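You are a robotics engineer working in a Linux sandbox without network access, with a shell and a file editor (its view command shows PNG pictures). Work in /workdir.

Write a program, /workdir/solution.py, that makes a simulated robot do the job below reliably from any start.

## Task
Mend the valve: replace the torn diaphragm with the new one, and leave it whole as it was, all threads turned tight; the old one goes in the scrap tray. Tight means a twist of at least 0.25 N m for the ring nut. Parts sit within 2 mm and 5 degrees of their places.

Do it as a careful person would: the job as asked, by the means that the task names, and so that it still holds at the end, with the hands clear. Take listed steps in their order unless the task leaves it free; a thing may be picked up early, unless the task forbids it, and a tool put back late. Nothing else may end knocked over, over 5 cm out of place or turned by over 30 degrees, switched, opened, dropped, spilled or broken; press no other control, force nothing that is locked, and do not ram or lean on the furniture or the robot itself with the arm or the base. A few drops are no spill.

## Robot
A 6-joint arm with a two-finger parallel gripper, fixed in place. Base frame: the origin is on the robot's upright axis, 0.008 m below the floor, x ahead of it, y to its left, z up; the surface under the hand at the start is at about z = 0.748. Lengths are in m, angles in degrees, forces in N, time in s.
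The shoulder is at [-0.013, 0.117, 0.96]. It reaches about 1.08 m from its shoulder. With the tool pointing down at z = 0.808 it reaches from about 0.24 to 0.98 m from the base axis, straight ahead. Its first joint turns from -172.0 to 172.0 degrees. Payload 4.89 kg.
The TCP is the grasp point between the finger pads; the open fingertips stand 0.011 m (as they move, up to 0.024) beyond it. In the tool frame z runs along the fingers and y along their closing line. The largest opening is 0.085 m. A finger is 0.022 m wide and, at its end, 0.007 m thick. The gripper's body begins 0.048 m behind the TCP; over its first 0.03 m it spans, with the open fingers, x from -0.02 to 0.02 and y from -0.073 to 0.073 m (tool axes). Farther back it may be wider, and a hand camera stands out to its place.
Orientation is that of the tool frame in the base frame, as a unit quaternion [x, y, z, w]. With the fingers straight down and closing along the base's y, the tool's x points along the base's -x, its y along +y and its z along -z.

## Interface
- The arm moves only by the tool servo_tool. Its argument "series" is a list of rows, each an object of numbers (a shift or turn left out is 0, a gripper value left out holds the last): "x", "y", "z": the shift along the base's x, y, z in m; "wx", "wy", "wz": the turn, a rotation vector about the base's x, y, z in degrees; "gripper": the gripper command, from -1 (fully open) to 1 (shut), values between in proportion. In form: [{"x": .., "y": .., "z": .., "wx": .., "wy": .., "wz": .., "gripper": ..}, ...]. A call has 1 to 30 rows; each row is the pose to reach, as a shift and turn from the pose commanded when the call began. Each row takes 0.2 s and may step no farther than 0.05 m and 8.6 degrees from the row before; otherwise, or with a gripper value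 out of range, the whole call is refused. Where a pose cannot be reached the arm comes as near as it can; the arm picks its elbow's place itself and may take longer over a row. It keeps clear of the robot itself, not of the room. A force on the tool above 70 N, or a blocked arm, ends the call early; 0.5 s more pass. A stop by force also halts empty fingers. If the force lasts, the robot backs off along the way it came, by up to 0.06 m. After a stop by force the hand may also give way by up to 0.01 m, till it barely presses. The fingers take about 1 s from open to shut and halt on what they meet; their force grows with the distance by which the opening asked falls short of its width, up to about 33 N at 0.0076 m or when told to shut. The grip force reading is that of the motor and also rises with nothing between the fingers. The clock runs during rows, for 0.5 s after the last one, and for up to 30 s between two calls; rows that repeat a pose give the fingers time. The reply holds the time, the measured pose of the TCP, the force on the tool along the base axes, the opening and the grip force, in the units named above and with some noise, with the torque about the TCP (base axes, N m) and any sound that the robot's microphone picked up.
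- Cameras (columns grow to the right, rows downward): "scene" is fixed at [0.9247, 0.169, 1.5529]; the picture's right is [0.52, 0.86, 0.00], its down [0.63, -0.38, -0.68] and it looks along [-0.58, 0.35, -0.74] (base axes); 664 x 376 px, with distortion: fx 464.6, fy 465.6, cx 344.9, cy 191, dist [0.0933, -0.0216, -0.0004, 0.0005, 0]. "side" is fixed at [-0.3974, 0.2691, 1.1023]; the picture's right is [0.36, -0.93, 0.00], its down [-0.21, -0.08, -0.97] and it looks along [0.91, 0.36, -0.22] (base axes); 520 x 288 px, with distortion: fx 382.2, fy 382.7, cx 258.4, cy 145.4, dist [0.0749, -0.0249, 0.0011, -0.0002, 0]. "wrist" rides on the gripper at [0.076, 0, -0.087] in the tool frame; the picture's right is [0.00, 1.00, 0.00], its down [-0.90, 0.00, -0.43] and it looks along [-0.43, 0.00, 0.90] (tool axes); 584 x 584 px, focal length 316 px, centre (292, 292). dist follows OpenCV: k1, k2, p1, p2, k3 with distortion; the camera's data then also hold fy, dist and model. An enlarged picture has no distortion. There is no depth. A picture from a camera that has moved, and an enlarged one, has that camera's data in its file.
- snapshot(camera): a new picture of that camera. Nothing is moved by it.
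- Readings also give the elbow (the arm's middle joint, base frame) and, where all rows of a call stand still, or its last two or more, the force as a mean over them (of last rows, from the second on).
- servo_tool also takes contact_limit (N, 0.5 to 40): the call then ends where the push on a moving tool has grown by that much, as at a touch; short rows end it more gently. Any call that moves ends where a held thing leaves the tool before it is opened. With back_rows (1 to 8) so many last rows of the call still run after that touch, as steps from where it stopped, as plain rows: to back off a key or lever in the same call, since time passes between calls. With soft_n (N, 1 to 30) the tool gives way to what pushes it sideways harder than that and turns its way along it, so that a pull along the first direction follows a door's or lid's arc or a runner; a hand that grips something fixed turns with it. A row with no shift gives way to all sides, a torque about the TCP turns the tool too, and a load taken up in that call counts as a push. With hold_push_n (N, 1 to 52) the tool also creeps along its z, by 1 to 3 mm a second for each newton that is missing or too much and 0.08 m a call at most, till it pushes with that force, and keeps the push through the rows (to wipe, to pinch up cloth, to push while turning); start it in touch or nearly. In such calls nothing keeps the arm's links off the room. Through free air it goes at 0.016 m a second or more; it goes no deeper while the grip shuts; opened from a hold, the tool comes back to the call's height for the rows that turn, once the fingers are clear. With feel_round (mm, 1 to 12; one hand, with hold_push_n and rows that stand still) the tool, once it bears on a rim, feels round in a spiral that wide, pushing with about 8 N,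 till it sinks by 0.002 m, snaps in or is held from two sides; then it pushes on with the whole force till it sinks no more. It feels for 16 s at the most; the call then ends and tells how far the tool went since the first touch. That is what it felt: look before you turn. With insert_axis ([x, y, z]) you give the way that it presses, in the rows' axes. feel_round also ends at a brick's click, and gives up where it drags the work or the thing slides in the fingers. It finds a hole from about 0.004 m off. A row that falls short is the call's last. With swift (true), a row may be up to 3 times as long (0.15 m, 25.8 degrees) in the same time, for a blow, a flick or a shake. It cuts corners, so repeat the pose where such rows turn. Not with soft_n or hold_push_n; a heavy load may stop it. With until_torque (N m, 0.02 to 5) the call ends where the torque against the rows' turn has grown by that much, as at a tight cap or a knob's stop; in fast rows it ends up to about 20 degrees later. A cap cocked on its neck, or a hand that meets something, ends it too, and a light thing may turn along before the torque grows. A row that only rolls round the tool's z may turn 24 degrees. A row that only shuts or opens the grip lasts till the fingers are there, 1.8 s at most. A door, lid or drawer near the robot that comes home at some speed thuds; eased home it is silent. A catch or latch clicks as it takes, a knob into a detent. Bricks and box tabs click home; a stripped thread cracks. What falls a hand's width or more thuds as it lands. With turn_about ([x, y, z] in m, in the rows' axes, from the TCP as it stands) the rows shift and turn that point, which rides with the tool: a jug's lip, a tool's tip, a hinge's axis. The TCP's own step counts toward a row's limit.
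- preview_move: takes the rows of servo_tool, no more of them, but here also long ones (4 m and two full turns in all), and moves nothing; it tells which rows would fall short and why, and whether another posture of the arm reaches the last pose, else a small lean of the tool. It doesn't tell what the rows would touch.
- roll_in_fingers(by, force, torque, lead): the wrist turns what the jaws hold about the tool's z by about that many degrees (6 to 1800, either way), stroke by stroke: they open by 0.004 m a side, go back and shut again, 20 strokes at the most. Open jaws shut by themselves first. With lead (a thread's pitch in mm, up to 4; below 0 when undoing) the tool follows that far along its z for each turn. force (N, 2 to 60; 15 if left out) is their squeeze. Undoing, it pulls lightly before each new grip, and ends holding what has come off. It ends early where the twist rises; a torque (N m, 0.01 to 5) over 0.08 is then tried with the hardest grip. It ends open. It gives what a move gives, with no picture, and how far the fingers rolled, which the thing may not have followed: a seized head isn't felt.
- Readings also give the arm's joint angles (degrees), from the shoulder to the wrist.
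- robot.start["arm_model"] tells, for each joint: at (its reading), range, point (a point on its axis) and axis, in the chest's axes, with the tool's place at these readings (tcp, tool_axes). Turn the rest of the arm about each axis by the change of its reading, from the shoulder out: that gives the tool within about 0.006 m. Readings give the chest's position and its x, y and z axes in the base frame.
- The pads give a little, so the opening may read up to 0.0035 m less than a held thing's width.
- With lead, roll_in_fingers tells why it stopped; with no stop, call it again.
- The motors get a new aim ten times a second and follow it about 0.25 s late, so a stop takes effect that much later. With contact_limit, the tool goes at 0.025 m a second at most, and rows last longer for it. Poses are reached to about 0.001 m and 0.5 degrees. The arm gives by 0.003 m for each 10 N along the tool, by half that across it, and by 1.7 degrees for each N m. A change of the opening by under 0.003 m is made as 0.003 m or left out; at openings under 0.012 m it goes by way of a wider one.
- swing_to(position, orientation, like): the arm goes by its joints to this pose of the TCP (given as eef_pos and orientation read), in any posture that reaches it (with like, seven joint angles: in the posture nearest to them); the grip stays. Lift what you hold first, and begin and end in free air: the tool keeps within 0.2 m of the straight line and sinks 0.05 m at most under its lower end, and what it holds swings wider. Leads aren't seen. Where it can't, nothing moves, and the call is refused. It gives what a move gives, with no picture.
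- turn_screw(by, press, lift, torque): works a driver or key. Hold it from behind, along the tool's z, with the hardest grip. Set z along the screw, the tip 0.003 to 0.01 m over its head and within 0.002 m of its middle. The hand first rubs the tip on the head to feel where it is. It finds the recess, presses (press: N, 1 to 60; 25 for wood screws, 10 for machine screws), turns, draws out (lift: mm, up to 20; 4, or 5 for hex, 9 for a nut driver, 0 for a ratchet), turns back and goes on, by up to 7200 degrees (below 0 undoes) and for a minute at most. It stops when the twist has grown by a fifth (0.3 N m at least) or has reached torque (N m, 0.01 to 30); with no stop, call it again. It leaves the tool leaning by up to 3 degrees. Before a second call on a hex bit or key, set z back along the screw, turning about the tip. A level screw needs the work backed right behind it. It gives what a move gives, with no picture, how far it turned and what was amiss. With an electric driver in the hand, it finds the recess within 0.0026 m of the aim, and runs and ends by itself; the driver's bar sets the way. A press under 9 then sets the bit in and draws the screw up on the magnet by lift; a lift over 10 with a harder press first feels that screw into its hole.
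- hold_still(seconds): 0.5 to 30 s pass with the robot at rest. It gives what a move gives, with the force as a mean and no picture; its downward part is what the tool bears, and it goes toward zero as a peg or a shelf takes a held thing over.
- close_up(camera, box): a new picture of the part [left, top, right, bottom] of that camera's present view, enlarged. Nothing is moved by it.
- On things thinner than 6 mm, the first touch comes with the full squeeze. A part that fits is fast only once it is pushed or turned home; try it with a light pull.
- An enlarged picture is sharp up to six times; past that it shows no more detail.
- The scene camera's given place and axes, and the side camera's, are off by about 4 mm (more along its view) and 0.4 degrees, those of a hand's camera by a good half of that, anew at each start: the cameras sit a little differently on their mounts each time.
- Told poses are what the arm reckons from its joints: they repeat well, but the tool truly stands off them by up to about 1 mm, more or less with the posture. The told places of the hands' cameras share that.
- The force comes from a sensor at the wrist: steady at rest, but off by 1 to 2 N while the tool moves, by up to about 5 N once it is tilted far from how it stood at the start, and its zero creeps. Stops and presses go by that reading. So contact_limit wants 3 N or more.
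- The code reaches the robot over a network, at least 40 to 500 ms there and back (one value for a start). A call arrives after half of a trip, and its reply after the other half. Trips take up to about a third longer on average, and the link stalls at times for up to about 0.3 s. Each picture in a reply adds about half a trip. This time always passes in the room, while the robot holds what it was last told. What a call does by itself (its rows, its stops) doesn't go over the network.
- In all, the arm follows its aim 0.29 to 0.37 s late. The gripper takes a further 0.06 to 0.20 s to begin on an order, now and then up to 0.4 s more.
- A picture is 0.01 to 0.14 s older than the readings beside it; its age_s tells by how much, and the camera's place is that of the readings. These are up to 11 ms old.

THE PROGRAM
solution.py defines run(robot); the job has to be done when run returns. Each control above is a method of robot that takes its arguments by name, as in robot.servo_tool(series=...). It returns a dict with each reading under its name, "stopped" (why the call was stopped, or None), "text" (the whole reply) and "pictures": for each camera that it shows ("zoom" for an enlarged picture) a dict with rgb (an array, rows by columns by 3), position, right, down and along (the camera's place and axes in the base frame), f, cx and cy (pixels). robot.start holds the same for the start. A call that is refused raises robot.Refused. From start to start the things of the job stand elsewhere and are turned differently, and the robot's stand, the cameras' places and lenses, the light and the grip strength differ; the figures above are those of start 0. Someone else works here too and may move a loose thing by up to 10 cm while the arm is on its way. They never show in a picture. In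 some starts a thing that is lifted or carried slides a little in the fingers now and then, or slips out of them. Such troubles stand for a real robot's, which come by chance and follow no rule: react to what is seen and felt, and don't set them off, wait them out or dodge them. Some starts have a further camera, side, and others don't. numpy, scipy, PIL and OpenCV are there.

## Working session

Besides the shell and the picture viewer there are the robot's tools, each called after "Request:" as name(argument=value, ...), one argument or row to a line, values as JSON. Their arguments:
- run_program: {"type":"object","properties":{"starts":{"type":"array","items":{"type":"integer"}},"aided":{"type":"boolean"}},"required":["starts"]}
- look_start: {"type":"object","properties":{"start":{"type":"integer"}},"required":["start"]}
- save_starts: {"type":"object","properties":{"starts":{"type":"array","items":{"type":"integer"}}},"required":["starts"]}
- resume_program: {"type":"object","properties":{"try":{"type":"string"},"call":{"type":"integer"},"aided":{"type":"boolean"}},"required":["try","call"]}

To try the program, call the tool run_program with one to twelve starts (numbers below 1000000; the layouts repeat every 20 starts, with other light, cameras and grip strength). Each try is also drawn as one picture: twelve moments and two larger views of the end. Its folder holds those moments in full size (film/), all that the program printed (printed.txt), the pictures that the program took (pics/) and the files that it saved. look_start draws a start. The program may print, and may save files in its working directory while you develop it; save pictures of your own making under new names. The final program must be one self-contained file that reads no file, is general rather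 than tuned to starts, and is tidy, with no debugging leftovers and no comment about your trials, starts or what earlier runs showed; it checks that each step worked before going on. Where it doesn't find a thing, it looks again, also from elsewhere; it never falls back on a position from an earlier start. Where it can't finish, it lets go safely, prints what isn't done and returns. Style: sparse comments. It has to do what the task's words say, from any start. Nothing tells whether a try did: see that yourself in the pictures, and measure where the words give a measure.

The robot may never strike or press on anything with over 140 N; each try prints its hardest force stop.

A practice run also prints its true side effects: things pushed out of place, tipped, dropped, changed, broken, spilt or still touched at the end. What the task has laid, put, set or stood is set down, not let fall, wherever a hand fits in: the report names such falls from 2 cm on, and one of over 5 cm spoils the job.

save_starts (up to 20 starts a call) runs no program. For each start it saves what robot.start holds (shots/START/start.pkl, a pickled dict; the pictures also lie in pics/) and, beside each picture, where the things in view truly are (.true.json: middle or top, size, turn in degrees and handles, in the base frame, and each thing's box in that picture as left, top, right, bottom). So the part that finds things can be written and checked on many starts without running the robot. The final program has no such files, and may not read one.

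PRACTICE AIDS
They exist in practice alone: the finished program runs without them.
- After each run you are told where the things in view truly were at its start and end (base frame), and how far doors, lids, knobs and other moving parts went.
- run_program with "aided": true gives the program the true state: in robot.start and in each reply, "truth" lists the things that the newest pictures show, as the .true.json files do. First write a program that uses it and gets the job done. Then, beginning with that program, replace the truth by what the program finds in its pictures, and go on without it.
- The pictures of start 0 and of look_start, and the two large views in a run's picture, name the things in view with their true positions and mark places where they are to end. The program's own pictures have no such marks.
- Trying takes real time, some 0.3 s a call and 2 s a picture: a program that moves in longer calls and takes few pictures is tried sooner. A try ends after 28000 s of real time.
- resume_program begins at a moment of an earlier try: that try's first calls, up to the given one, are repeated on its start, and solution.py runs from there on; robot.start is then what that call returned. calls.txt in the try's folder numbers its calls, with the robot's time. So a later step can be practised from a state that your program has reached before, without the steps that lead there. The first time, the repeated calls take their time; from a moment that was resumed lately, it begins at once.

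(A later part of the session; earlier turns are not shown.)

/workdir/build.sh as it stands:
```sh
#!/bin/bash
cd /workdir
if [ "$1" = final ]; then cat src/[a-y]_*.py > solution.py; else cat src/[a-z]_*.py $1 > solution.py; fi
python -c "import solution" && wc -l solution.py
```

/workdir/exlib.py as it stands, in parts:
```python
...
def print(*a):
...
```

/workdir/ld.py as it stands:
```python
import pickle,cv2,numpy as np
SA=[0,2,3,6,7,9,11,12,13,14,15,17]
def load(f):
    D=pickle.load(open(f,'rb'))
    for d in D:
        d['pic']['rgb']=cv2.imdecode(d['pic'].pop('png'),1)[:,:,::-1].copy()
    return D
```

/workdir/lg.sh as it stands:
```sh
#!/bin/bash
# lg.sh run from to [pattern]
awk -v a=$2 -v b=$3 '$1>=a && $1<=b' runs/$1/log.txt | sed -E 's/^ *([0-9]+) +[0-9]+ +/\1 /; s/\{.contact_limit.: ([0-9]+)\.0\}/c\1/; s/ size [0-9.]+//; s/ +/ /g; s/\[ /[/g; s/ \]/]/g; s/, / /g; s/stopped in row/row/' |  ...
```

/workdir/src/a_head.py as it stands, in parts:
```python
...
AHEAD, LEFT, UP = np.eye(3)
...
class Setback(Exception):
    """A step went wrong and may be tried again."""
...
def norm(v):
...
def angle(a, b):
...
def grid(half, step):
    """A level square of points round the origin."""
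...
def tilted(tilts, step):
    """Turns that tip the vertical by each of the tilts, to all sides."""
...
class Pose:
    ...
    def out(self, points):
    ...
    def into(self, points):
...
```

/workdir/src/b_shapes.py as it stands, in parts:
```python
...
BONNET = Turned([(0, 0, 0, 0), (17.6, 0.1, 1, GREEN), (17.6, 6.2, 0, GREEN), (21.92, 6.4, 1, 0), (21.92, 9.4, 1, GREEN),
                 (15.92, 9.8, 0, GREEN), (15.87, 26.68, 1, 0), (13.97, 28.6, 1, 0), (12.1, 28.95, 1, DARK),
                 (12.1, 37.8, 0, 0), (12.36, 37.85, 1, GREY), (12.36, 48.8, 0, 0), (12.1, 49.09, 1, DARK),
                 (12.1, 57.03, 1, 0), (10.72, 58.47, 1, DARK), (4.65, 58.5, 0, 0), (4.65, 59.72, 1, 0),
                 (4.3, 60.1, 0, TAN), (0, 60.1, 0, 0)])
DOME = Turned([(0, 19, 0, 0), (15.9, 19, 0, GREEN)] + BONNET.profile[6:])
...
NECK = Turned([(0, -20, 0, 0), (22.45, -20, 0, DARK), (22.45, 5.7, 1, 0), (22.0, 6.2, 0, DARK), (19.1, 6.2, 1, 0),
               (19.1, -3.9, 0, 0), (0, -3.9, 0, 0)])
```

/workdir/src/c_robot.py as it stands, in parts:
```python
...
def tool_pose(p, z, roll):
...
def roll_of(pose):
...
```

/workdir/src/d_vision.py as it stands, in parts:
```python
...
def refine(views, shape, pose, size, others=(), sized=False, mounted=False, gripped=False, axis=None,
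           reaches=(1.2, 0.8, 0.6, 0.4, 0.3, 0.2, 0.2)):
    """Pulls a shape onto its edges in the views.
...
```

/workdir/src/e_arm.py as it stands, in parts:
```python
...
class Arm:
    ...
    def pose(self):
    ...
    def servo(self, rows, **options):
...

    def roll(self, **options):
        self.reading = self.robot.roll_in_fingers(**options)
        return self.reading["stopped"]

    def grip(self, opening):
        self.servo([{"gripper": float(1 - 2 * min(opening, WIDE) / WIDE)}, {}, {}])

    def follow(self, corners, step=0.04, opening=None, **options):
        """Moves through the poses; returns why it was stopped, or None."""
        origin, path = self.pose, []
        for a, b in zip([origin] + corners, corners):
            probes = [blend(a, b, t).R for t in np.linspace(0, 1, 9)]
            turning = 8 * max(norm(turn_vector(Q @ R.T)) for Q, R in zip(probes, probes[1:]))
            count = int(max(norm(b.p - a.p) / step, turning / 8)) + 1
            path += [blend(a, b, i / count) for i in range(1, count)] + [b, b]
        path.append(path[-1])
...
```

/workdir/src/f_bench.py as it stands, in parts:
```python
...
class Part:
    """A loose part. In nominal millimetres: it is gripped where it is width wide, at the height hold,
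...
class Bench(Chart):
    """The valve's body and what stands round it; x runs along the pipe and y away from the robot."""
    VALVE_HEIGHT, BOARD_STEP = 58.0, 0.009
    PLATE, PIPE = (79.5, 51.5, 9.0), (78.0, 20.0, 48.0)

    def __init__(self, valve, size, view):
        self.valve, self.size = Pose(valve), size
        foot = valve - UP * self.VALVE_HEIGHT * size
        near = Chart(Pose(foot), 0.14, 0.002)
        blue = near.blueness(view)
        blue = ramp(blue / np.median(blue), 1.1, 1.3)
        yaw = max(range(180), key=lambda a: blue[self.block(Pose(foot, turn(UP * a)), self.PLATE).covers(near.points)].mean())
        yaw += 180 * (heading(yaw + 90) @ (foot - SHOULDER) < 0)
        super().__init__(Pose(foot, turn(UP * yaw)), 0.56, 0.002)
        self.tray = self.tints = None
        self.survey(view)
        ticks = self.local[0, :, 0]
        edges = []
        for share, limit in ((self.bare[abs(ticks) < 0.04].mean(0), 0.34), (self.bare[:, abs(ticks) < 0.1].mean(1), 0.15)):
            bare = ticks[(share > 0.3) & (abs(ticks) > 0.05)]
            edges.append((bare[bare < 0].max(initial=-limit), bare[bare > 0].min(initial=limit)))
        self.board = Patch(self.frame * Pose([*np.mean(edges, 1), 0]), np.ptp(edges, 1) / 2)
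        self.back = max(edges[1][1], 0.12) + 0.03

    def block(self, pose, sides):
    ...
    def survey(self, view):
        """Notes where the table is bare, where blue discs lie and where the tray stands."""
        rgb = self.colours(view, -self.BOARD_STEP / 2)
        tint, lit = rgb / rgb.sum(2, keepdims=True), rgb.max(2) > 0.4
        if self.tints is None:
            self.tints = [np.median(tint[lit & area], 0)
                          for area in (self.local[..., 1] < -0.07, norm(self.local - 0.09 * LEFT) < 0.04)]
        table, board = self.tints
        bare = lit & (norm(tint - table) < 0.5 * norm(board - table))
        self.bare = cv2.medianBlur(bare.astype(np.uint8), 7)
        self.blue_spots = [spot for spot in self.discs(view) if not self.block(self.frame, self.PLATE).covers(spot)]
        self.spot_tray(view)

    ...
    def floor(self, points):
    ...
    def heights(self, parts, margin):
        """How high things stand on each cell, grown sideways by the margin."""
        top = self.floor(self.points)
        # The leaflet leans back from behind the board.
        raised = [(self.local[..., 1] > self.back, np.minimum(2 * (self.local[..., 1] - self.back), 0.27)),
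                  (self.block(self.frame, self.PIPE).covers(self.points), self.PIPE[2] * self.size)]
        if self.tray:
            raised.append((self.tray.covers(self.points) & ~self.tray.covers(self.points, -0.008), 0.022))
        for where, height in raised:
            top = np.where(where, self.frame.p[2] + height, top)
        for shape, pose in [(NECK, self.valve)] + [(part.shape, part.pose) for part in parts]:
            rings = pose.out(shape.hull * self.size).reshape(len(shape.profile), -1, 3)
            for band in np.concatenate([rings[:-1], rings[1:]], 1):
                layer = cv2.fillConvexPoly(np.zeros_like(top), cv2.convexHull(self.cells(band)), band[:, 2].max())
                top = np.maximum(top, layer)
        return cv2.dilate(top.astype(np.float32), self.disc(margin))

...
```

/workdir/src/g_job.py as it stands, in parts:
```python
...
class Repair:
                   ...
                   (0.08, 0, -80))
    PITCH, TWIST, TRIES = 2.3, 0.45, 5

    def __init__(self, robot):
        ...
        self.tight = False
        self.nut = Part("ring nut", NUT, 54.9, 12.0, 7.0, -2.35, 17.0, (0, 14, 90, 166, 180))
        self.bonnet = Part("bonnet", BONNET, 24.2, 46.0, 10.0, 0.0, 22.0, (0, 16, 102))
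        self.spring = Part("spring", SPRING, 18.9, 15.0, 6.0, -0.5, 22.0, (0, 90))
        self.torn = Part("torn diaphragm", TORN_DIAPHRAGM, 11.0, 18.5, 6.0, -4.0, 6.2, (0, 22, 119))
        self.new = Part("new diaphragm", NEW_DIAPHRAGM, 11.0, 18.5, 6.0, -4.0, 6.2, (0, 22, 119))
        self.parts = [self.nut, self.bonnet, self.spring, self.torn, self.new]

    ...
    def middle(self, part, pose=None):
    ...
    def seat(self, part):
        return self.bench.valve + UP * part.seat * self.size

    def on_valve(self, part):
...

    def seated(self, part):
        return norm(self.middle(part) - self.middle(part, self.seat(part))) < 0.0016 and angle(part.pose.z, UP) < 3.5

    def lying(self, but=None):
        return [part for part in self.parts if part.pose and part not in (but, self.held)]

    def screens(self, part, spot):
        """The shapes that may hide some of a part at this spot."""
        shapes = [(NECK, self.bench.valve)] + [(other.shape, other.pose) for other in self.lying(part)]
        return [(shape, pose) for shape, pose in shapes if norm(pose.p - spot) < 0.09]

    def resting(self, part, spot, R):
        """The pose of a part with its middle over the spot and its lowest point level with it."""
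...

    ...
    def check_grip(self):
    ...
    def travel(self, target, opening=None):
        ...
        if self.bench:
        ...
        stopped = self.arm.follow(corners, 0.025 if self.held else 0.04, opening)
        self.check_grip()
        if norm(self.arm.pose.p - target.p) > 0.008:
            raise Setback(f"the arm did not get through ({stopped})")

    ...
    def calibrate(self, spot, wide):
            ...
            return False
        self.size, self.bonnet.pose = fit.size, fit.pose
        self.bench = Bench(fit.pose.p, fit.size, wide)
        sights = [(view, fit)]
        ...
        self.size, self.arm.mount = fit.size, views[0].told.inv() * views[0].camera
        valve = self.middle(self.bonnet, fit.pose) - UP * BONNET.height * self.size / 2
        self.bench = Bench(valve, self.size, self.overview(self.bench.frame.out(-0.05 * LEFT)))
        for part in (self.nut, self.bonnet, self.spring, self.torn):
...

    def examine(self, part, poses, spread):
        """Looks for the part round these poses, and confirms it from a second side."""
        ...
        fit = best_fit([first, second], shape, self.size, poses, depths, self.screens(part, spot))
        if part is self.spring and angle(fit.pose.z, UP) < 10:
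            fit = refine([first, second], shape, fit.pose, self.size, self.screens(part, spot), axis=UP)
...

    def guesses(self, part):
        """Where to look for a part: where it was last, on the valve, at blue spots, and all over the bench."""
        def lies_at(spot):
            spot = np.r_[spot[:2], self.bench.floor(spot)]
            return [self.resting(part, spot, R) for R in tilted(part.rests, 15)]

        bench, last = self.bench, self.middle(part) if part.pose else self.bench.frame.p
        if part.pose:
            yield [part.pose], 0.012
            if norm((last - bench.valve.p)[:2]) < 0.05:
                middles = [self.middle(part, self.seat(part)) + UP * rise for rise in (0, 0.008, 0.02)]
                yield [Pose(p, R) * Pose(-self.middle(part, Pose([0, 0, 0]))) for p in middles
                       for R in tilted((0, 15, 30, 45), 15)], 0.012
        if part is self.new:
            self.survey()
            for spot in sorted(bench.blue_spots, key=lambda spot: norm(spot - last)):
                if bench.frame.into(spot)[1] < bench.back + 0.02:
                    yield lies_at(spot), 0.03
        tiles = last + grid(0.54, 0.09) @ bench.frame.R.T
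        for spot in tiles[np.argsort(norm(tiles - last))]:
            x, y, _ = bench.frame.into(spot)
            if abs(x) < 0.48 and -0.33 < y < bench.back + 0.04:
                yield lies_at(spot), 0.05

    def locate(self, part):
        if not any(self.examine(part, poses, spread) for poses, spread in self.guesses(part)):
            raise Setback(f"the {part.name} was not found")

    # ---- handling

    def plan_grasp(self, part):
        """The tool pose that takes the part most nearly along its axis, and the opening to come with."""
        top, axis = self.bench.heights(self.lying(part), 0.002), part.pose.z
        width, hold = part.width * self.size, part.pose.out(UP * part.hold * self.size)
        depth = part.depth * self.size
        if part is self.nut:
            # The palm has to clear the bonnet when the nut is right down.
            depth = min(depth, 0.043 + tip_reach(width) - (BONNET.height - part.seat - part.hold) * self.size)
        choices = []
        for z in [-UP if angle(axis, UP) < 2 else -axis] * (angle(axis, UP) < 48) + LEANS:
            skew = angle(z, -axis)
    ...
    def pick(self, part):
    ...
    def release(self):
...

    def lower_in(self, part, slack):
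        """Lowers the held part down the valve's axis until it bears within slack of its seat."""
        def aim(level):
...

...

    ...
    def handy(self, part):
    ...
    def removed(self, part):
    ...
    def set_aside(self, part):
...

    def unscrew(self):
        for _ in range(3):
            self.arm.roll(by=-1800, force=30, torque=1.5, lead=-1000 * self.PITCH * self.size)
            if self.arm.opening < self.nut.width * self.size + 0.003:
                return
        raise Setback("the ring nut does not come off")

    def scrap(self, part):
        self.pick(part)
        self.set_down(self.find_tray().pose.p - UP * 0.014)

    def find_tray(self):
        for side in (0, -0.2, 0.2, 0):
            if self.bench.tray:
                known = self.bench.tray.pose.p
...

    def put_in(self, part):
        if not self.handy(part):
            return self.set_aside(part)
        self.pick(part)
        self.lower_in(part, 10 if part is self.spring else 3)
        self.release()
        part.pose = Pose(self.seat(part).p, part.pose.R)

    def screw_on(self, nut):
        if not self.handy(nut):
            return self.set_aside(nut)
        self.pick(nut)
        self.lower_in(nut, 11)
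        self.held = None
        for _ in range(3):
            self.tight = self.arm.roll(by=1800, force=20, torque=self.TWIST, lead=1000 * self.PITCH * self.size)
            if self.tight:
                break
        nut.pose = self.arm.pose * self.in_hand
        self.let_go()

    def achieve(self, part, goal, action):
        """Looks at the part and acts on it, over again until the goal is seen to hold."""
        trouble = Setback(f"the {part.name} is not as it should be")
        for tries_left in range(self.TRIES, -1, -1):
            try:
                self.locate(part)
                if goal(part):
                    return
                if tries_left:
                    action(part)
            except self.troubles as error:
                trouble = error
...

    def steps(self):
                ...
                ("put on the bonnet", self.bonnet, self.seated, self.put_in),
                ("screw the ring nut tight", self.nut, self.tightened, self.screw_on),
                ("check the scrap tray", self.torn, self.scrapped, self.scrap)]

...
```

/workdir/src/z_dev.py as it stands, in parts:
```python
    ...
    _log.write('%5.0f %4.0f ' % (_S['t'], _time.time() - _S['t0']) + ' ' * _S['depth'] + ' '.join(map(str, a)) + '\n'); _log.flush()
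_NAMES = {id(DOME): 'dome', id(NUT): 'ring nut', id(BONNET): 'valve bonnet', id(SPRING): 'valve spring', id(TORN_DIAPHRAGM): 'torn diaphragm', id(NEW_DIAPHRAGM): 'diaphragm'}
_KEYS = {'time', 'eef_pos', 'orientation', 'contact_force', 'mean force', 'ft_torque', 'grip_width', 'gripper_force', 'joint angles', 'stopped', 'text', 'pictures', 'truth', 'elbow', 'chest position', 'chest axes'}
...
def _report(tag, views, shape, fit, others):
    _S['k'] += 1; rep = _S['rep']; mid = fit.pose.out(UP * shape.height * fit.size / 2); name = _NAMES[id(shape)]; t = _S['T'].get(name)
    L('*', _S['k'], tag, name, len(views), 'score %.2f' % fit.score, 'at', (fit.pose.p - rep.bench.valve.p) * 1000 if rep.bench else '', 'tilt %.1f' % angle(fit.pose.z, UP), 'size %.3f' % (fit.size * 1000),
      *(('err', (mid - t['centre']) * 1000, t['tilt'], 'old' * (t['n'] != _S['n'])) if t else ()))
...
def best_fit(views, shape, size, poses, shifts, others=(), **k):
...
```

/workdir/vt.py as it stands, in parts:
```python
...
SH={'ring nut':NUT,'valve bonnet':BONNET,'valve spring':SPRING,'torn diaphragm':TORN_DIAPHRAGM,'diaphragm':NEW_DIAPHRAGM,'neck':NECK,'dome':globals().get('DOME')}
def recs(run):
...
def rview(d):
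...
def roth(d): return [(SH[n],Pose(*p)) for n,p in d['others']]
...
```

```bash
cd /workdir && ./lg.sh 010_start3 380 700 '\* [0-9]+ fit .* 2 score|in hand|!|TOUCH|> (put_in|set_aside)' 170 | head -32; grep -h '!S' runs/010_*/log.txt; grep -h 'fingers rolled' runs/010_*/log.txt | sed -E 's/mean force[^|]*//' | cut -c1-150
```

```text
401 * in hand True [0.06 0.26 38.49] [-0.26 -0.04] -> [-0.32 0. 38.1] [0.07 -0.13] err [-0.21 -1.05 -0.54] 0
408 . 150 servo 20 c4 [0.4241 0.6526 0.7841] j6 -0.1 F [-0.5 0.6 0.6] Tz 0.02 w 0.0108 25.5 row 7: TOUCH 
418 * 38 fit torn diaphragm 2 score 0.75 at [-198.09 21.3 -62.85] tilt 0.1 err [0.05 -0.73 -0.57] 0 
431 * 40 fit diaphragm 2 score 0.78 at [0.56 -115.94 -76.41] tilt 0.1 err [-0.3 -0.97 -1.14] 0 
431 > put_in new diaphragm
445 * in hand True [-0.26 -0.42 37.89] [0.34 -0.17] -> [-0.13 -0.16 37.77] [0.41 0.33] err [-0.07 -0.39 -1.22] 1
459 . 178 servo 14 c4 [0.6225 0.6307 0.8416] j6 -0.2 F [-0.4 1.0 0.2] Tz 0.03 w 0.0108 25.9 row 11: TOUCH 
469 * 43 fit diaphragm 2 score 0.75 at [0.46 -0.4 -4.86] tilt 0.2 err [0.63 -0.42 -1.59] 0 
481 * 45 fit valve spring 2 score 0.57 at [-219.79 -115.36 -76.47] tilt 0.6 err [-0.53 -0.44 -1.29] 0 
481 > put_in spring
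495 * in hand True [-0.47 0.57 33.85] [-0.13 -0.3] -> [-0.47 0.57 33.85] [-0.13 -0.3] err [-0.9 -0.36 -0.59] 1
510 . 203 servo 22 c4 [0.6228 0.6297 0.8419] j6 0.0 F [-0.2 0.7 0.4] Tz 0.02 w 0.022 26.1 row 18: TOUCH 
520 * 47 fit valve spring 2 score 0.58 at [0.41 -0.88 1.26] tilt 1.5 err [-0.18 -1.04 0.44] 0 
520 > put_in spring
540 * in hand True [0.04 0.22 34.11] [0.26 -0.39] -> [0.04 0.22 34.11] [0.26 -0.39] err [0.11 -0.28 0.85] 1
550 . 223 servo 22 c4 [0.6227 0.6307 0.8435] j6 0.0 F [-0.7 0.7 0.6] Tz 0.02 w 0.022 25.9 row 18: TOUCH 
560 * 49 fit valve spring 2 score 0.59 at [0.68 -0.66 1.18] tilt 0.6 err [-0.29 -0.78 0.35] 0 
560 > put_in spring
576 * in hand True [0.35 0.27 34.26] [0. 0.] -> [0.35 0.27 34.26] [0. 0.] err [-0.44 -0.81 0.5] 0
588 . 242 servo 22 c4 [0.6236 0.6309 0.8424] j6 0.0 F [-0.2 0.4 0.0] Tz 0.04 w 0.022 25.8 row 19: TOUCH 
599 * 51 fit valve spring 2 score 0.60 at [1.89 -0.1 0.91] tilt 1.3 err [0.77 -1.27 0.08] 0 
599 > put_in spring
615 * in hand True [-0.8 -0.49 34.04] [0.25 -0.03] -> [-0.8 -0.49 34.04] [0.25 -0.03] err [0.81 -0.74 0.52] 0
630 . 263 servo 22 c4 [0.6218 0.63 0.8434] j6 0.0 F [-0.4 1.1 0.2] Tz 0.03 w 0.022 25.7 row 18: TOUCH 
641 * 53 fit valve spring 2 score 0.57 at [0.07 -0.83 1.2] tilt 0.8 err [0.28 -1.02 0.38] 0 
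641 > put_in spring
654 * in hand True [0.4 0.29 34.24] [-0.04 0.11] -> [0.4 0.29 34.24] [-0.04 0.11] err [-0.61 -0.07 0.72] 0
661 . 277 servo 22 c4 [0.6232 0.6307 0.8434] j6 -0.3 F [0.0 0.9 0.0] Tz 0.03 w 0.022 25.9 row 17: TOUCH 
672 * 55 fit valve spring 2 score 0.60 at [1.39 -0.32 0.82] tilt 0.8 err [0.38 -0.46 -0.] 0 
672 !! achieve Setback('the spring is not as it should be')
   60   91    !S slide new diaphragm [11.26  0.69 13.68] tilt 1 tool 41
  476  772    !S slide bonnet [0.41 0.15 5.7 ] tilt 0 tool 0
  141  264     .. | fingers rolled: -870.0 | strokes: 6
  190  380     .. fingers rolled: -540.0 | strokes: 4 | stopped: it has come off its thread and is still held
  702 1203   .. | fingers rolled: 1050.0 | strokes: 7
  738 1278   .. | fingers rolled: 181.0 | strokes: 4 | stopped: the twist at the wrist rose to the torque asked for
  163  295     .. | fingers rolled: -870.0 | strokes: 6
  181  339     .. fingers rolled: -180.0 | strokes: 2 | stopped: it has come off its thread and is still held
  619 1049   .. | fingers rolled: 922.0 | strokes: 8 | stopped: the twist at the wrist rose to the torque asked for
  184  310     .. | fingers rolled: -870.0 | strokes: 6
  218  390     .. fingers rolled: -360.0 | strokes: 3 | stopped: it has come off its thread and is still held
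  139  249     .. | fingers rolled: -870.0 | strokes: 6
  157  291     .. fingers rolled: -180.0 | strokes: 2 | stopped: it has come off its thread and is still held
  631 1036   .. | fingers rolled: 893.0 | strokes: 8 | stopped: the twist at the wrist rose to the torque asked for
```

```bash
cd /workdir && for r in 0 3 6 13; do cp runs/010_start$r/views.pkl keep/v/010_start$r.pkl; done; grep -n -i "roll" runs/010_start0/calls.txt | cut -c1-150; cat > solution.py <<'E'
import numpy as np
def run(robot):
    def show(tag,r):
        T={t['name']:t for t in r.get('truth') or [] if 'centre' in t}
        print(tag,'j6',r['joint angles'][-1],'Tz',r['ft_torque'][2],'Fz',r['contact_force'][2],'w',r['grip_width'],'nut',T.get('ring nut',{}).get('yaw'),'body',T.get('sprinkler valve body',{}).get('yaw'),(r['stopped'] or '')[:70],r.get('sound') or '')
        return r
    show('grip',robot.servo_tool(series=[{'gripper':1},{},{}]))
    show('back',robot.servo_tool(series=[{'gripper':-1},{},{}]))
    show('back',robot.servo_tool(series=[{'wz':20*i} for i in range(1,13)]))
    show('grip',robot.servo_tool(series=[{'gripper':1},{},{}]))
    for k in range(3):
        r=show('slow',robot.servo_tool(series=[{'wz':-3*i,'z':-3*i*.0023/360} for i in range(1,31)],until_torque=.15))
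        if r['stopped']: break
    for k in range(12): show('step',robot.servo_tool(series=[{'wz':-2}]*3))
E
```

```text
40:40 141.3 s roll_in_fingers
41:41 190.2 s roll_in_fingers
258:258 702.3 s roll_in_fingers
259:259 738.4 s roll_in_fingers
```

Request:
resume_program(
  try="010_start0",
  call=258,
  aided=true,
)

```text
start 0: the program ran to its end; ended at 744 s after 18 calls; force stops 0; side effects: pb ring is still touched; picture: runs/011_start0/film.png
truly, at the start (base frame, m): diaphragm middle [0.659, 0.49, 0.766], turned 24.0 degrees; valve bonnet middle [0.428, 0.557, 0.846], turned 2.0 degrees; ring nut middle [0.428, 0.557, 0.823], turned 2.0 degrees; scrap tray top [0.229, 0.57, 0.762], turned 2.0 degrees; sprinkler valve body middle [0.428, 0.557, 0.79], turned 2.0 degrees; scrap tray middle [0.229, 0.57, 0.767], turned 2.0 degrees; valve repair board middle [0.427, 0.596, 0.753], turned 2.0 degrees
truly, at the end (base frame, m): diaphragm middle [0.427, 0.557, 0.825], turned 40.0 degrees; valve bonnet middle [0.427, 0.557, 0.846], turned 2.0 degrees; ring nut middle [0.428, 0.557, 0.823], turned 15.0 degrees; torn diaphragm middle [0.228, 0.57, 0.775], turned 17.0 degrees; scrap tray top [0.229, 0.571, 0.762], turned 2.0 degrees; sprinkler valve body middle [0.428, 0.557, 0.79], turned -3.0 degrees; valve repair board middle [0.427, 0.596, 0.753], turned 2.0 degrees; scrap tray middle [0.229, 0.571, 0.767], turned 2.0 degrees; valve leaflet middle [0.303, 0.884, 0.881], turned -7.0 degrees
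grip j6 149.7 Tz -0.01 Fz -0.7 w 0.0549 nut -146.0 body 2.0  
back j6 149.7 Tz -0.01 Fz -0.6 w 0.0849 nut -146.0 body 2.0  
back j6 -90.1 Tz -0.03 Fz -0.4 w 0.0849 nut -146.0 body 2.0  
grip j6 -90.0 Tz -0.02 Fz -0.3 w 0.054 nut -146.0 body 2.0  
slow j6 0.0 Tz 0.02 Fz -0.2 w 0.054 nut 124.0 body 2.0  
slow j6 87.0 Tz -0.21 Fz -0.1 w 0.054 nut 37.0 body 2.0 stopped in row 30: the torque grew by the amount asked; the commanded  
step j6 88.0 Tz 0.2 Fz -0.4 w 0.054 nut 36.0 body 2.0  
step j6 90.1 Tz 0.2 Fz -0.4 w 0.054 nut 34.0 body 2.0  
step j6 92.0 Tz 0.24 Fz -0.7 w 0.054 nut 32.0 body 2.0  
step j6 94.0 Tz 0.24 Fz -0.7 w 0.054 nut 30.0 body 2.0  
step j6 96.0 Tz 0.29 Fz 0.0 w 0.054 nut 28.0 body 2.0  
step j6 98.0 Tz 0.31 Fz 0.0 w 0.054 nut 26.0 body 1.0  
step j6 99.9 Tz 0.31 Fz 0.1 w 0.054 nut 24.0 body 1.0  
step j6 101.9 Tz 0.3 Fz -0.5 w 0.054 nut 22.0 body 1.0  
step j6 104.5 Tz 0.0 Fz -0.1 w 0.054 nut 20.0 body 1.0  
step j6 105.7 Tz 0.52 Fz 0.2 w 0.054 nut 19.0 body 0.0  
step j6 107.3 Tz 0.51 Fz -0.1 w 0.054 nut 17.0 body -1.0  
step j6 109.6 Tz 0.51 Fz -0.7 w 0.054 nut 15.0 body -3.0
```

```bash
cd /workdir && cat > solution.py <<'E'
import numpy as np
def run(robot):
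    def show(tag,r):
        T={t['name']:t for t in r.get('truth') or [] if 'centre' in t}
        print(tag,r['time'],'j6',r['joint angles'][-1],'Tz',r['ft_torque'][2],'Fz',r['contact_force'][2],'w',r['grip_width'],'nut',T.get('ring nut',{}).get('yaw'),'body',T.get('sprinkler valve body',{}).get('yaw'),(r['stopped'] or '')[:70],r.get('sound') or '',r.get('fingers rolled'))
        return r
    show('roll',robot.roll_in_fingers(by=1800,force=4,lead=2.29))
    show('look',robot.servo_tool(series=[{}]))
    show('roll',robot.roll_in_fingers(by=60,force=4,lead=2.29,torque=.35))
    show('look',robot.servo_tool(series=[{}]))
    show('grip',robot.servo_tool(series=[{'gripper':1},{},{}]))
    for k in range(5): show('step',robot.servo_tool(series=[{'wz':-1.5}]*3))
E
```

```text
(no output)
```

Request:
resume_program(
  try="010_start0",
  call=258,
  aided=true,
)

```text
start 0: the program ran to its end; ended at 778 s after 10 calls; force stops 0; side effects: pb ring is still touched; picture: runs/012_start0/film.png
truly, at the start (base frame, m): diaphragm middle [0.659, 0.49, 0.766], turned 24.0 degrees; valve bonnet middle [0.428, 0.557, 0.846], turned 2.0 degrees; ring nut middle [0.428, 0.557, 0.823], turned 2.0 degrees; scrap tray top [0.229, 0.57, 0.762], turned 2.0 degrees; sprinkler valve body middle [0.428, 0.557, 0.79], turned 2.0 degrees; scrap tray middle [0.229, 0.57, 0.767], turned 2.0 degrees; valve repair board middle [0.427, 0.596, 0.753], turned 2.0 degrees
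truly, at the end (base frame, m): valve bonnet middle [0.428, 0.556, 0.846], turned -47.0 degrees; ring nut middle [0.427, 0.556, 0.823], turned -35.0 degrees; torn diaphragm middle [0.228, 0.57, 0.775], turned 17.0 degrees; scrap tray top [0.229, 0.571, 0.762], turned 2.0 degrees; sprinkler valve body middle [0.427, 0.556, 0.79], turned -54.0 degrees; valve repair board middle [0.427, 0.596, 0.753], turned 2.0 degrees; scrap tray middle [0.229, 0.571, 0.767], turned 2.0 degrees; valve leaflet middle [0.303, 0.884, 0.881], turned -7.0 degrees
roll 752.7 j6 -91.2 Tz -0.02 Fz 0.3 w 0.0693 nut -22.0 body -44.0 it turns too hard, or the strokes slip, at about 0.55 N m  238.0
look 753.8 j6 -91.2 Tz -0.01 Fz 0.3 w 0.0693 nut -22.0 body -44.0   None
roll 766.7 j6 -80.4 Tz -0.02 Fz -0.5 w 0.0693 nut -31.0 body -51.0 the twist at the wrist rose to the torque asked for  1.0
look 767.8 j6 -80.4 Tz -0.02 Fz -0.6 w 0.0693 nut -31.0 body -51.0   None
grip 769.9 j6 -80.4 Tz -0.02 Fz -0.5 w 0.0549 nut -31.0 body -51.0   None
step 771.4 j6 -79.4 Tz 0.32 Fz -0.7 w 0.0549 nut -32.0 body -51.0   None
step 772.9 j6 -78.2 Tz 0.45 Fz -1.0 w 0.0549 nut -33.0 body -52.0   None
step 774.4 j6 -76.5 Tz 0.46 Fz -1.1 w 0.0549 nut -35.0 body -53.0   None
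step 775.9 j6 -75.2 Tz 0.45 Fz -1.3 w 0.0549 nut -35.0 body -54.0   None
step 777.4 j6 -73.3 Tz 0.41 Fz -0.9 w 0.0549 nut -35.0 body -54.0   None
```

```bash
cd /workdir && cat > solution.py <<'E'
import numpy as np
def run(robot):
    def show(tag,r):
        T={t['name']:t for t in r.get('truth') or [] if 'centre' in t}
        print(tag,r['time'],r['eef_pos'],'j6',r['joint angles'][-1],'Tz',r['ft_torque'][2],'F',r['contact_force'],'nut',T.get('ring nut',{}).get('yaw'),T.get('ring nut',{}).get('centre',[0]*3)[2],'body',T.get('sprinkler valve body',{}).get('yaw'),(r['stopped'] or '')[11:40],r.get('sound') or '')
        return r
    def regrip(r):
        robot.servo_tool(series=[{'gripper':-.6},{}])
        back=r['joint angles'][-1]+150
        robot.servo_tool(series=[{'wz':back*min(i,15)/15} for i in range(1,17)])
        return robot.servo_tool(series=[{'gripper':1},{},{}])
    r=robot.start
    for k in range(14):
        if r['joint angles'][-1]>100: r=regrip(r)
        r=show('run',robot.servo_tool(series=[{'wz':-6*i} for i in range(1,26)],until_torque=.12,hold_push_n=4))
        if r['stopped']: break
    r=regrip(r)
    show('push',robot.servo_tool(series=[{}]*6,hold_push_n=12))
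    r=show('slow',robot.servo_tool(series=[{'wz':-i} for i in range(1,31)],until_torque=.42,hold_push_n=12))
    print([robot.servo_tool(series=[{}])['ft_torque'][2] for k in range(6)])
    for k in range(4): show('step',robot.servo_tool(series=[{'wz':-1}]*3))
E
```

```text
(no output)
```

Request:
resume_program(
  try="010_start0",
  call=257,
  aided=true,
)

```text
start 0: the program ran to its end; ended at 752 s after 36 calls; force stops 0; side effects: pb ring is still touched; picture: runs/013_start0/film.png
truly, at the start (base frame, m): diaphragm middle [0.659, 0.49, 0.766], turned 24.0 degrees; valve bonnet middle [0.428, 0.557, 0.846], turned 2.0 degrees; ring nut middle [0.428, 0.557, 0.823], turned 2.0 degrees; scrap tray top [0.229, 0.57, 0.762], turned 2.0 degrees; sprinkler valve body middle [0.428, 0.557, 0.79], turned 2.0 degrees; scrap tray middle [0.229, 0.57, 0.767], turned 2.0 degrees; valve repair board middle [0.427, 0.596, 0.753], turned 2.0 degrees
truly, at the end (base frame, m): diaphragm middle [0.428, 0.557, 0.825], turned 43.0 degrees; valve bonnet middle [0.428, 0.557, 0.846], turned 5.0 degrees; ring nut middle [0.428, 0.557, 0.823], turned 18.0 degrees; torn diaphragm middle [0.228, 0.57, 0.775], turned 17.0 degrees; scrap tray top [0.229, 0.571, 0.762], turned 2.0 degrees; sprinkler valve body middle [0.428, 0.557, 0.79], turned 0.0 degrees; valve repair board middle [0.427, 0.596, 0.753], turned 2.0 degrees; scrap tray middle [0.229, 0.571, 0.767], turned 2.0 degrees; valve leaflet middle [0.303, 0.884, 0.881], turned -7.0 degrees
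run 643.1 [0.4274, 0.5575, 0.8445] j6 149.9 Tz 0.03 F [1.3, 2.7, 3.8] nut 34.0 0.83 body 2.0  
run 659.2 [0.4276, 0.5574, 0.842] j6 0.0 Tz 0.03 F [0.9, 3.0, 3.2] nut -116.0 0.829 body 2.0  
run 665.1 [0.4275, 0.5569, 0.841] j6 150.1 Tz 0.04 F [-2.1, 0.7, 3.8] nut 94.0 0.828 body 2.0  
run 679.5 [0.4277, 0.5574, 0.8378] j6 0.1 Tz 0.03 F [0.5, 2.6, 4.3] nut -56.0 0.827 body 2.0  
run 685.4 [0.4274, 0.557, 0.8369] j6 150.0 Tz 0.03 F [-0.7, 0.3, 3.2] nut 154.0 0.826 body 2.0  
run 700.6 [0.4277, 0.5574, 0.8341] j6 -0.2 Tz 0.01 F [-0.7, -0.9, 4.3] nut 4.0 0.825 body 2.0  
run 706.5 [0.4274, 0.5573, 0.8333] j6 149.7 Tz 0.02 F [-0.4, 0.7, 3.4] nut -146.0 0.824 body 2.0  
run 721.0 [0.4276, 0.5574, 0.8305] j6 0.1 Tz 0.02 F [1.0, 3.2, 3.6] nut 65.0 0.823 body 2.0  
run 723.0 [0.4276, 0.5572, 0.8304] j6 28.2 Tz -0.23 F [0.1, 1.5, 0.1] nut 37.0 0.823 body 2.0 row 7: the torque grew by the 
push 732.9 [0.4281, 0.5574, 0.8306] j6 -150.7 Tz -0.01 F [-1.5, -1.9, 10.4] nut 37.0 0.823 body 2.0  
slow 739.3 [0.4284, 0.5574, 0.8302] j6 -132.3 Tz -0.37 F [1.3, 1.7, 0.2] nut 20.0 0.823 body 1.0 row 21: the torque grew by th 
[-0.37, -0.04, -0.04, -0.04, -0.04, -0.04]
step 747.6 [0.4283, 0.5574, 0.8302] j6 -132.1 Tz 0.02 F [0.6, 0.6, -0.3] nut 20.0 0.823 body 2.0  
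step 749.1 [0.4283, 0.5574, 0.8302] j6 -132.0 Tz 0.5 F [0.5, 0.3, -0.2] nut 20.0 0.823 body 1.0  
step 750.7 [0.4283, 0.5574, 0.8301] j6 -130.8 Tz 0.48 F [1.1, 0.5, -0.5] nut 19.0 0.823 body 0.0  
step 752.2 [0.4283, 0.5574, 0.8301] j6 -129.7 Tz 0.48 F [-0.6, 1.6, -0.8] nut 18.0 0.823 body 0.0
```

```bash
cd /workdir && cat > ed.py <<'E'
class F:
    def __init__(s,n): s.n='/workdir/src/'+n; s.s=open(s.n).read()
    def __enter__(s): return s
    def __exit__(s,t,*a):
        if t is None: open(s.n,'w').write(s.s)
    def rep(s,a,b):
        assert a in s.s,a
        s.s=s.s.replace(a,b)
    def between(s,a,b,new):
        i=s.s.index(a); j=s.s.index(b,i) if b else len(s.s)
        s.s=s.s[:i]+new+s.s[j:]
E
grep -c "def achieve" src/g_job.py; grep -c "self.body" src/g_job.py; cat > t4.py <<'E'
from vt import *
for f in sorted(glob.glob('keep/v/010*.pkl')):
    R=recs(f)
    for k,d in R.items():
        o=dict(d['others'])
        if d['tag']=='fit' and 'neck' in o and d['name'] in('torn diaphragm','diaphragm','valve spring') and R[k-1]['name']==d['name'] and R[k-1]['tag']=='fit' and R.get(k+1,{}).get('name')!=d['name'] or 0:
            P=Pose(*o['neck']);s=d['size']
            if norm(P.p-d['pose'][0])>.01: continue
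            vs=[rview(R[k-1]),rview(d)];oth=[x for x in roth(d) if x[0] is not NECK]+[(SH[d['name']],Pose(*d['pose']))]
            f1=best_fit(vs[:1],NECK,s,[P+[.003,-.004,0]],grid(.012,.00124),oth)
            f2=refine(vs,NECK,f1.pose,s,oth);f3=refine(vs,NECK,f2.pose,s,oth,axis=UP)
            print(f[11:-4],k,d['name'][:7],*['%.2f %s %.1f |'%(x.score,((x.pose.p-P.p)*1000).round(1),angle(x.pose.z,UP)) for x in(f1,f2,f3)])
E
python t4.py | head -30
```

```text
1
0
start0 37 diaphra 0.75 [ 0.6  0.2 -1. ] 2.0 | 0.76 [ 0.1  0.3 -0.2] 2.9 | 0.83 [ 0.1  0.3 -0.4] 0.0 |
start0 45 valve s 0.77 [ 0.2  0.1 -0.4] 2.4 | 0.73 [ 0.1  0.2 -0.1] 2.6 | 0.82 [-0.1  0.2 -0.1] 0.0 |
start13 40 diaphra 0.79 [ 0.3 -0.1 -0.2] 0.1 | 0.80 [ 0.1 -0.1 -0. ] 0.4 | 0.79 [ 0.2 -0.1 -0.1] 0.0 |
start13 44 valve s 0.82 [ 0.2 -0.1 -0.5] 0.1 | 0.79 [ 0.2 -0.1 -0.5] 0.2 | 0.79 [ 0.2 -0.1 -0.5] 0.0 |
start3 43 diaphra 0.72 [ 1.2 -0.4 -1.8] 1.0 | 0.70 [ 0.5  0.1 -0.3] 2.5 | 0.76 [ 0.4  0.1 -0.4] 0.0 |
start3 55 valve s 0.72 [ 1.  -0.  -1.4] 1.4 | 0.76 [ 0.3  0.4 -0.3] 0.0 | 0.76 [ 0.3  0.4 -0.3] 0.0 |
start6 38 diaphra 0.78 [ 0.1  0.2 -0.3] 0.4 | 0.78 [ 0.1  0.1 -0.6] 0.2 | 0.78 [ 0.1  0.1 -0.5] 0.0 |
start6 42 valve s 0.80 [ 0.3  0.1 -0.2] 0.2 | 0.70 [ 0.   0.  -0.2] 1.1 | 0.66 [-0.2  0.1 -0.2] 0.0 |
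```

```bash
cd /workdir && python - <<'E'
from ed import F
with F('f_bench.py') as f:
    f.rep('''"""The valve's body and what stands round it; x runs along the pipe and y away from the robot."""''','''"""What stands round the valve; x runs along the board and y away from the robot."""''')
    f.rep("        self.valve, self.size = Pose(valve), size\n","        self.size = size\n")
    f.rep("        self.tray = self.tints = None\n","        self.plate, self.tray, self.tints = self.frame, None, None\n")
    f.rep("self.block(self.frame, self.","self.block(self.plate, self.")
    f.rep("""        for shape, pose in [(NECK, self.valve)] + [(part.shape, part.pose) for part in parts]:
            rings = pose.out(shape.hull * self.size).reshape(len(shape.profile), -1, 3)
""","""        for part in parts:
            rings = part.pose.out(part.shape.hull * self.size).reshape(len(part.shape.profile), -1, 3)
""")
with F('e_arm.py') as f:
    f.between("    def roll(","    def grip(",'''    def roll(self, **options):
        self.reading = self.robot.roll_in_fingers(**options)

    def twist(self, degrees, step, **options):
        """Turns the tool clockwise about the vertical."""
        turns = np.linspace(0, degrees, round(abs(degrees) / step) + 1).tolist()
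        return self.servo([{"wz": -turned} for turned in turns[1:] + [degrees] * 2], **options)

    def regrip(self, roll):
        place = self.pose.p
        self.grip(self.opening + 0.014)
        self.follow([tool_pose(place, -UP, roll)])
        self.grip(0)

''')
with F('g_job.py') as f:
    f.rep("self.bench.valve","self.body.pose")
    f.rep("PITCH, TWIST, TRIES = 2.3, 0.45, 5","PITCH, TRIES = 2.3, 6\n    SNUG, TIGHT, FIRM = 0.12, 0.28, 0.4")
    f.rep("""        self.nut = Part(""","""        self.body = Part("valve body", NECK, 0.0, 0.0, 0.0, 0.0, 0.0, (0,))
        self.nut = Part(""")
    f.rep("15.0, 6.0, -0.5, 22.0","15.0, 6.0, 0.0, 22.0")
    f.rep("self.parts = [self.nut,","self.parts = [self.body, self.nut,")
    f.between("    def seated(","    def lying(",'''    def offset(self, part):
        return self.middle(part) - self.middle(part, self.seat(part))

    def seated(self, part):
        aside, above = (0.002, 0.003) if part is self.spring else (0.0017, 0.0015)
        return norm(self.offset(part)[:2]) < aside and abs(self.offset(part)[2]) < above and angle(part.pose.z, UP) < 3.5

''')
    f.between("        shapes = [(NECK","    def resting(",'''        return [(other.shape, other.pose) for other in self.lying(part) if norm(other.pose.p - spot) < 0.09]

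''')
    f.rep("self.size, self.bonnet.pose = fit.size, fit.pose\n","self.size, self.body.pose, self.bonnet.pose = fit.size, fit.pose, fit.pose\n")
    f.rep("""        valve = self.middle(self.bonnet, fit.pose) - UP * BONNET.height * self.size / 2
        self.bench = Bench(valve, self.size,""","""        self.body.pose = Pose(self.middle(self.bonnet, fit.pose) - UP * BONNET.height * self.size / 2)
        self.bench = Bench(self.body.pose.p, self.size,""")
    f.rep("if part is self.spring and angle(fit.pose.z, UP) < 10:","if part in (self.spring, self.body) and angle(fit.pose.z, UP) < 10:")
    f.between("    def guesses(","    # ---- handling",'''    def guesses(self, part):
        """Where to look for a part: where it was last, on the valve, at blue spots, and all over the bench."""
        def lies_at(spot):
            spot = np.r_[spot[:2], bench.floor(spot)]
            return [self.resting(part, spot, R) for R in tilted(part.rests, 15)]

        bench, last = self.bench, self.middle(part) if part.pose else self.bench.frame.p
        tiles = sorted(grid(0.54, 0.09) @ bench.frame.R.T, key=norm)
        if part.pose:
            yield [part.pose], 0.012
            if norm(self.offset(part)[:2]) < 0.05 and part is not self.body:
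                middles = [self.middle(part, self.seat(part)) + UP * rise for rise in (0, 0.008, 0.02)]
                yield [Pose(p, R) * Pose(-self.middle(part, Pose([0, 0, 0]))) for p in middles
                       for R in tilted((0, 15, 30, 45), 15)], 0.012
            if self.seated(part):
                yield from (([part.pose + shift], 0.06) for shift in tiles[:9])
        if part is self.new:
            self.survey()
            for spot in sorted(bench.blue_spots, key=lambda spot: norm(spot - last)):
                if bench.frame.into(spot)[1] < bench.back + 0.02:
                    yield lies_at(spot), 0.03
        for shift in tiles if part is not self.body else ():
            x, y, _ = bench.frame.into(last + shift)
            if abs(x) < 0.48 and -0.33 < y < bench.back + 0.04:
                yield lies_at(last + shift), 0.05

    def locate(self, part):
        """Finds a part; where that shows the valve to have shifted, what sits in it goes along."""
        seat, mounted = self.seat(part), [other for other in self.lying(part) if self.on_valve(other)]
        if not any(self.examine(part, poses, spread) for poses, spread in self.guesses(part)):
            raise Setback(f"the {part.name} was not found")
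        shift = self.middle(part) - self.middle(part, seat)
        level = abs(shift[2]) < 0.003 and angle(part.pose.z, UP) < 3.5
        if part is self.body or level and (part is self.nut or norm(shift[:2]) > 0.004):
            shift[2] = 0
            self.body.pose = seat + shift - UP * part.seat * self.size
            self.bench.plate += shift
            for other in set(mounted) - {self.body}:
                other.pose += shift

''')
    f.rep("    def lower_in(self, part, slack):","    def lower_in(self, part, guide, slack):")
    f.rep('''"""Lowers the held part down the valve's axis until it bears within slack of its seat."""''','''"""Lowers the held part over or into its guide, until it bears within slack of its seat."""''')
    f.between("        centre = self.body.pose.p\n","        clear = ","        centre = self.body.pose.p + self.offset(guide) * [0.5, 0.5, 0]\n")
    f.rep("""            self.check_grip()
            if part.pose.p[2] - self.seat(part).p[2] < slack * self.size:
""","""            self.check_grip()
            if self.arm.reading["stopped"] and -0.004 < self.offset(part)[2] < slack * self.size:
""")
    f.between("    def unscrew(","    def scrap(",'''    def unscrew(self):
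        # The body stands loose: a push keeps it from turning along while the nut is still tight.
        self.tight = False
        self.arm.grip(0)
        self.arm.servo([{}] * 6, hold_push_n=10)
        self.arm.twist(-60, 4, hold_push_n=10)
        self.arm.regrip(0)
        for _ in range(3):
            self.arm.roll(by=-1800, force=30, torque=1.5, lead=-1000 * self.PITCH * self.size)
            if self.arm.opening < self.nut.width * self.size + 0.003:
                return
        raise Setback("the ring nut does not come off")

''')
    f.between("    def put_in(","    def achieve(",'''    def put_in(self, part):
        if not self.handy(part):
            return self.set_aside(part)
        guide, slack = {self.spring: (self.new, 10), self.nut: (self.bonnet, 11)}.get(part, (self.body, 3))
        if self.removed(part):
            self.locate(guide)
            self.locate(part)
        self.pick(part)
        self.lower_in(part, guide, slack)
        if part is self.nut:
            self.tight = self.screw_down()
        self.release()
        part.pose = Pose(self.seat(part).p, part.pose.R)

    def screw_down(self):
        for _ in range(16):
            if roll_of(self.arm.pose) > 5:
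                self.arm.regrip(-145)
                self.check_grip()
            if self.arm.twist(135, 6, until_torque=self.SNUG, hold_push_n=4) and self.tighten():
                return True
        return False

    def tighten(self):
        """Turns on in small steps, lest the body turn along; tells whether the twist got high enough."""
        twists = [0.0]
        while len(twists) < 22 and twists[-1] < self.FIRM:
            self.arm.twist(1.5, 1.5)
            twists.append(self.arm.reading["ft_torque"][2])
        return max(twists) > self.TIGHT

''')
    f.rep("self.tightened, self.screw_on","self.tightened, self.put_in")
with F('z_dev.py') as f:
    f.rep("id(DOME): 'dome',","id(DOME): 'dome', id(NECK): 'neck',")
    f.rep("rep.bench.valve.p","rep.body.pose.p")
    f.rep("screw_on","screw_down")
    f.rep("> 520","> 700")
E
sed -n '/def pick/,/def look_in_hand/p' src/g_job.py; ./build.sh
```

```text
    def pick(self, part):
        self.reach_for(part)
        on_valve, self.in_hand = self.on_valve(part), self.arm.pose.inv() * part.pose
        if part is self.nut and on_valve:
            self.unscrew()
        self.arm.grip(0)
        self.held = part
        self.check_grip()
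        rise = self.body.pose.p[2] + (part.entry + 6) * self.size - part.pose.p[2] if on_valve else 0
        stopped = self.arm.feel(UP * max(rise, 0.012), limit=20)
        self.check_grip()
        if stopped:
            self.release()
            raise Setback(f"the {part.name} does not come free")

    def look_in_hand(self):
1336 solution.py
```

```bash
cd /workdir && python - <<'E'
from ed import F
with F('g_job.py') as f:
    f.rep("seat + shift - UP * part.seat * self.size","seat + (shift - UP * part.seat * self.size)")
E
./build.sh; python -m pyflakes solution.py 2>/dev/null | head
```

```text
1336 solution.py
```

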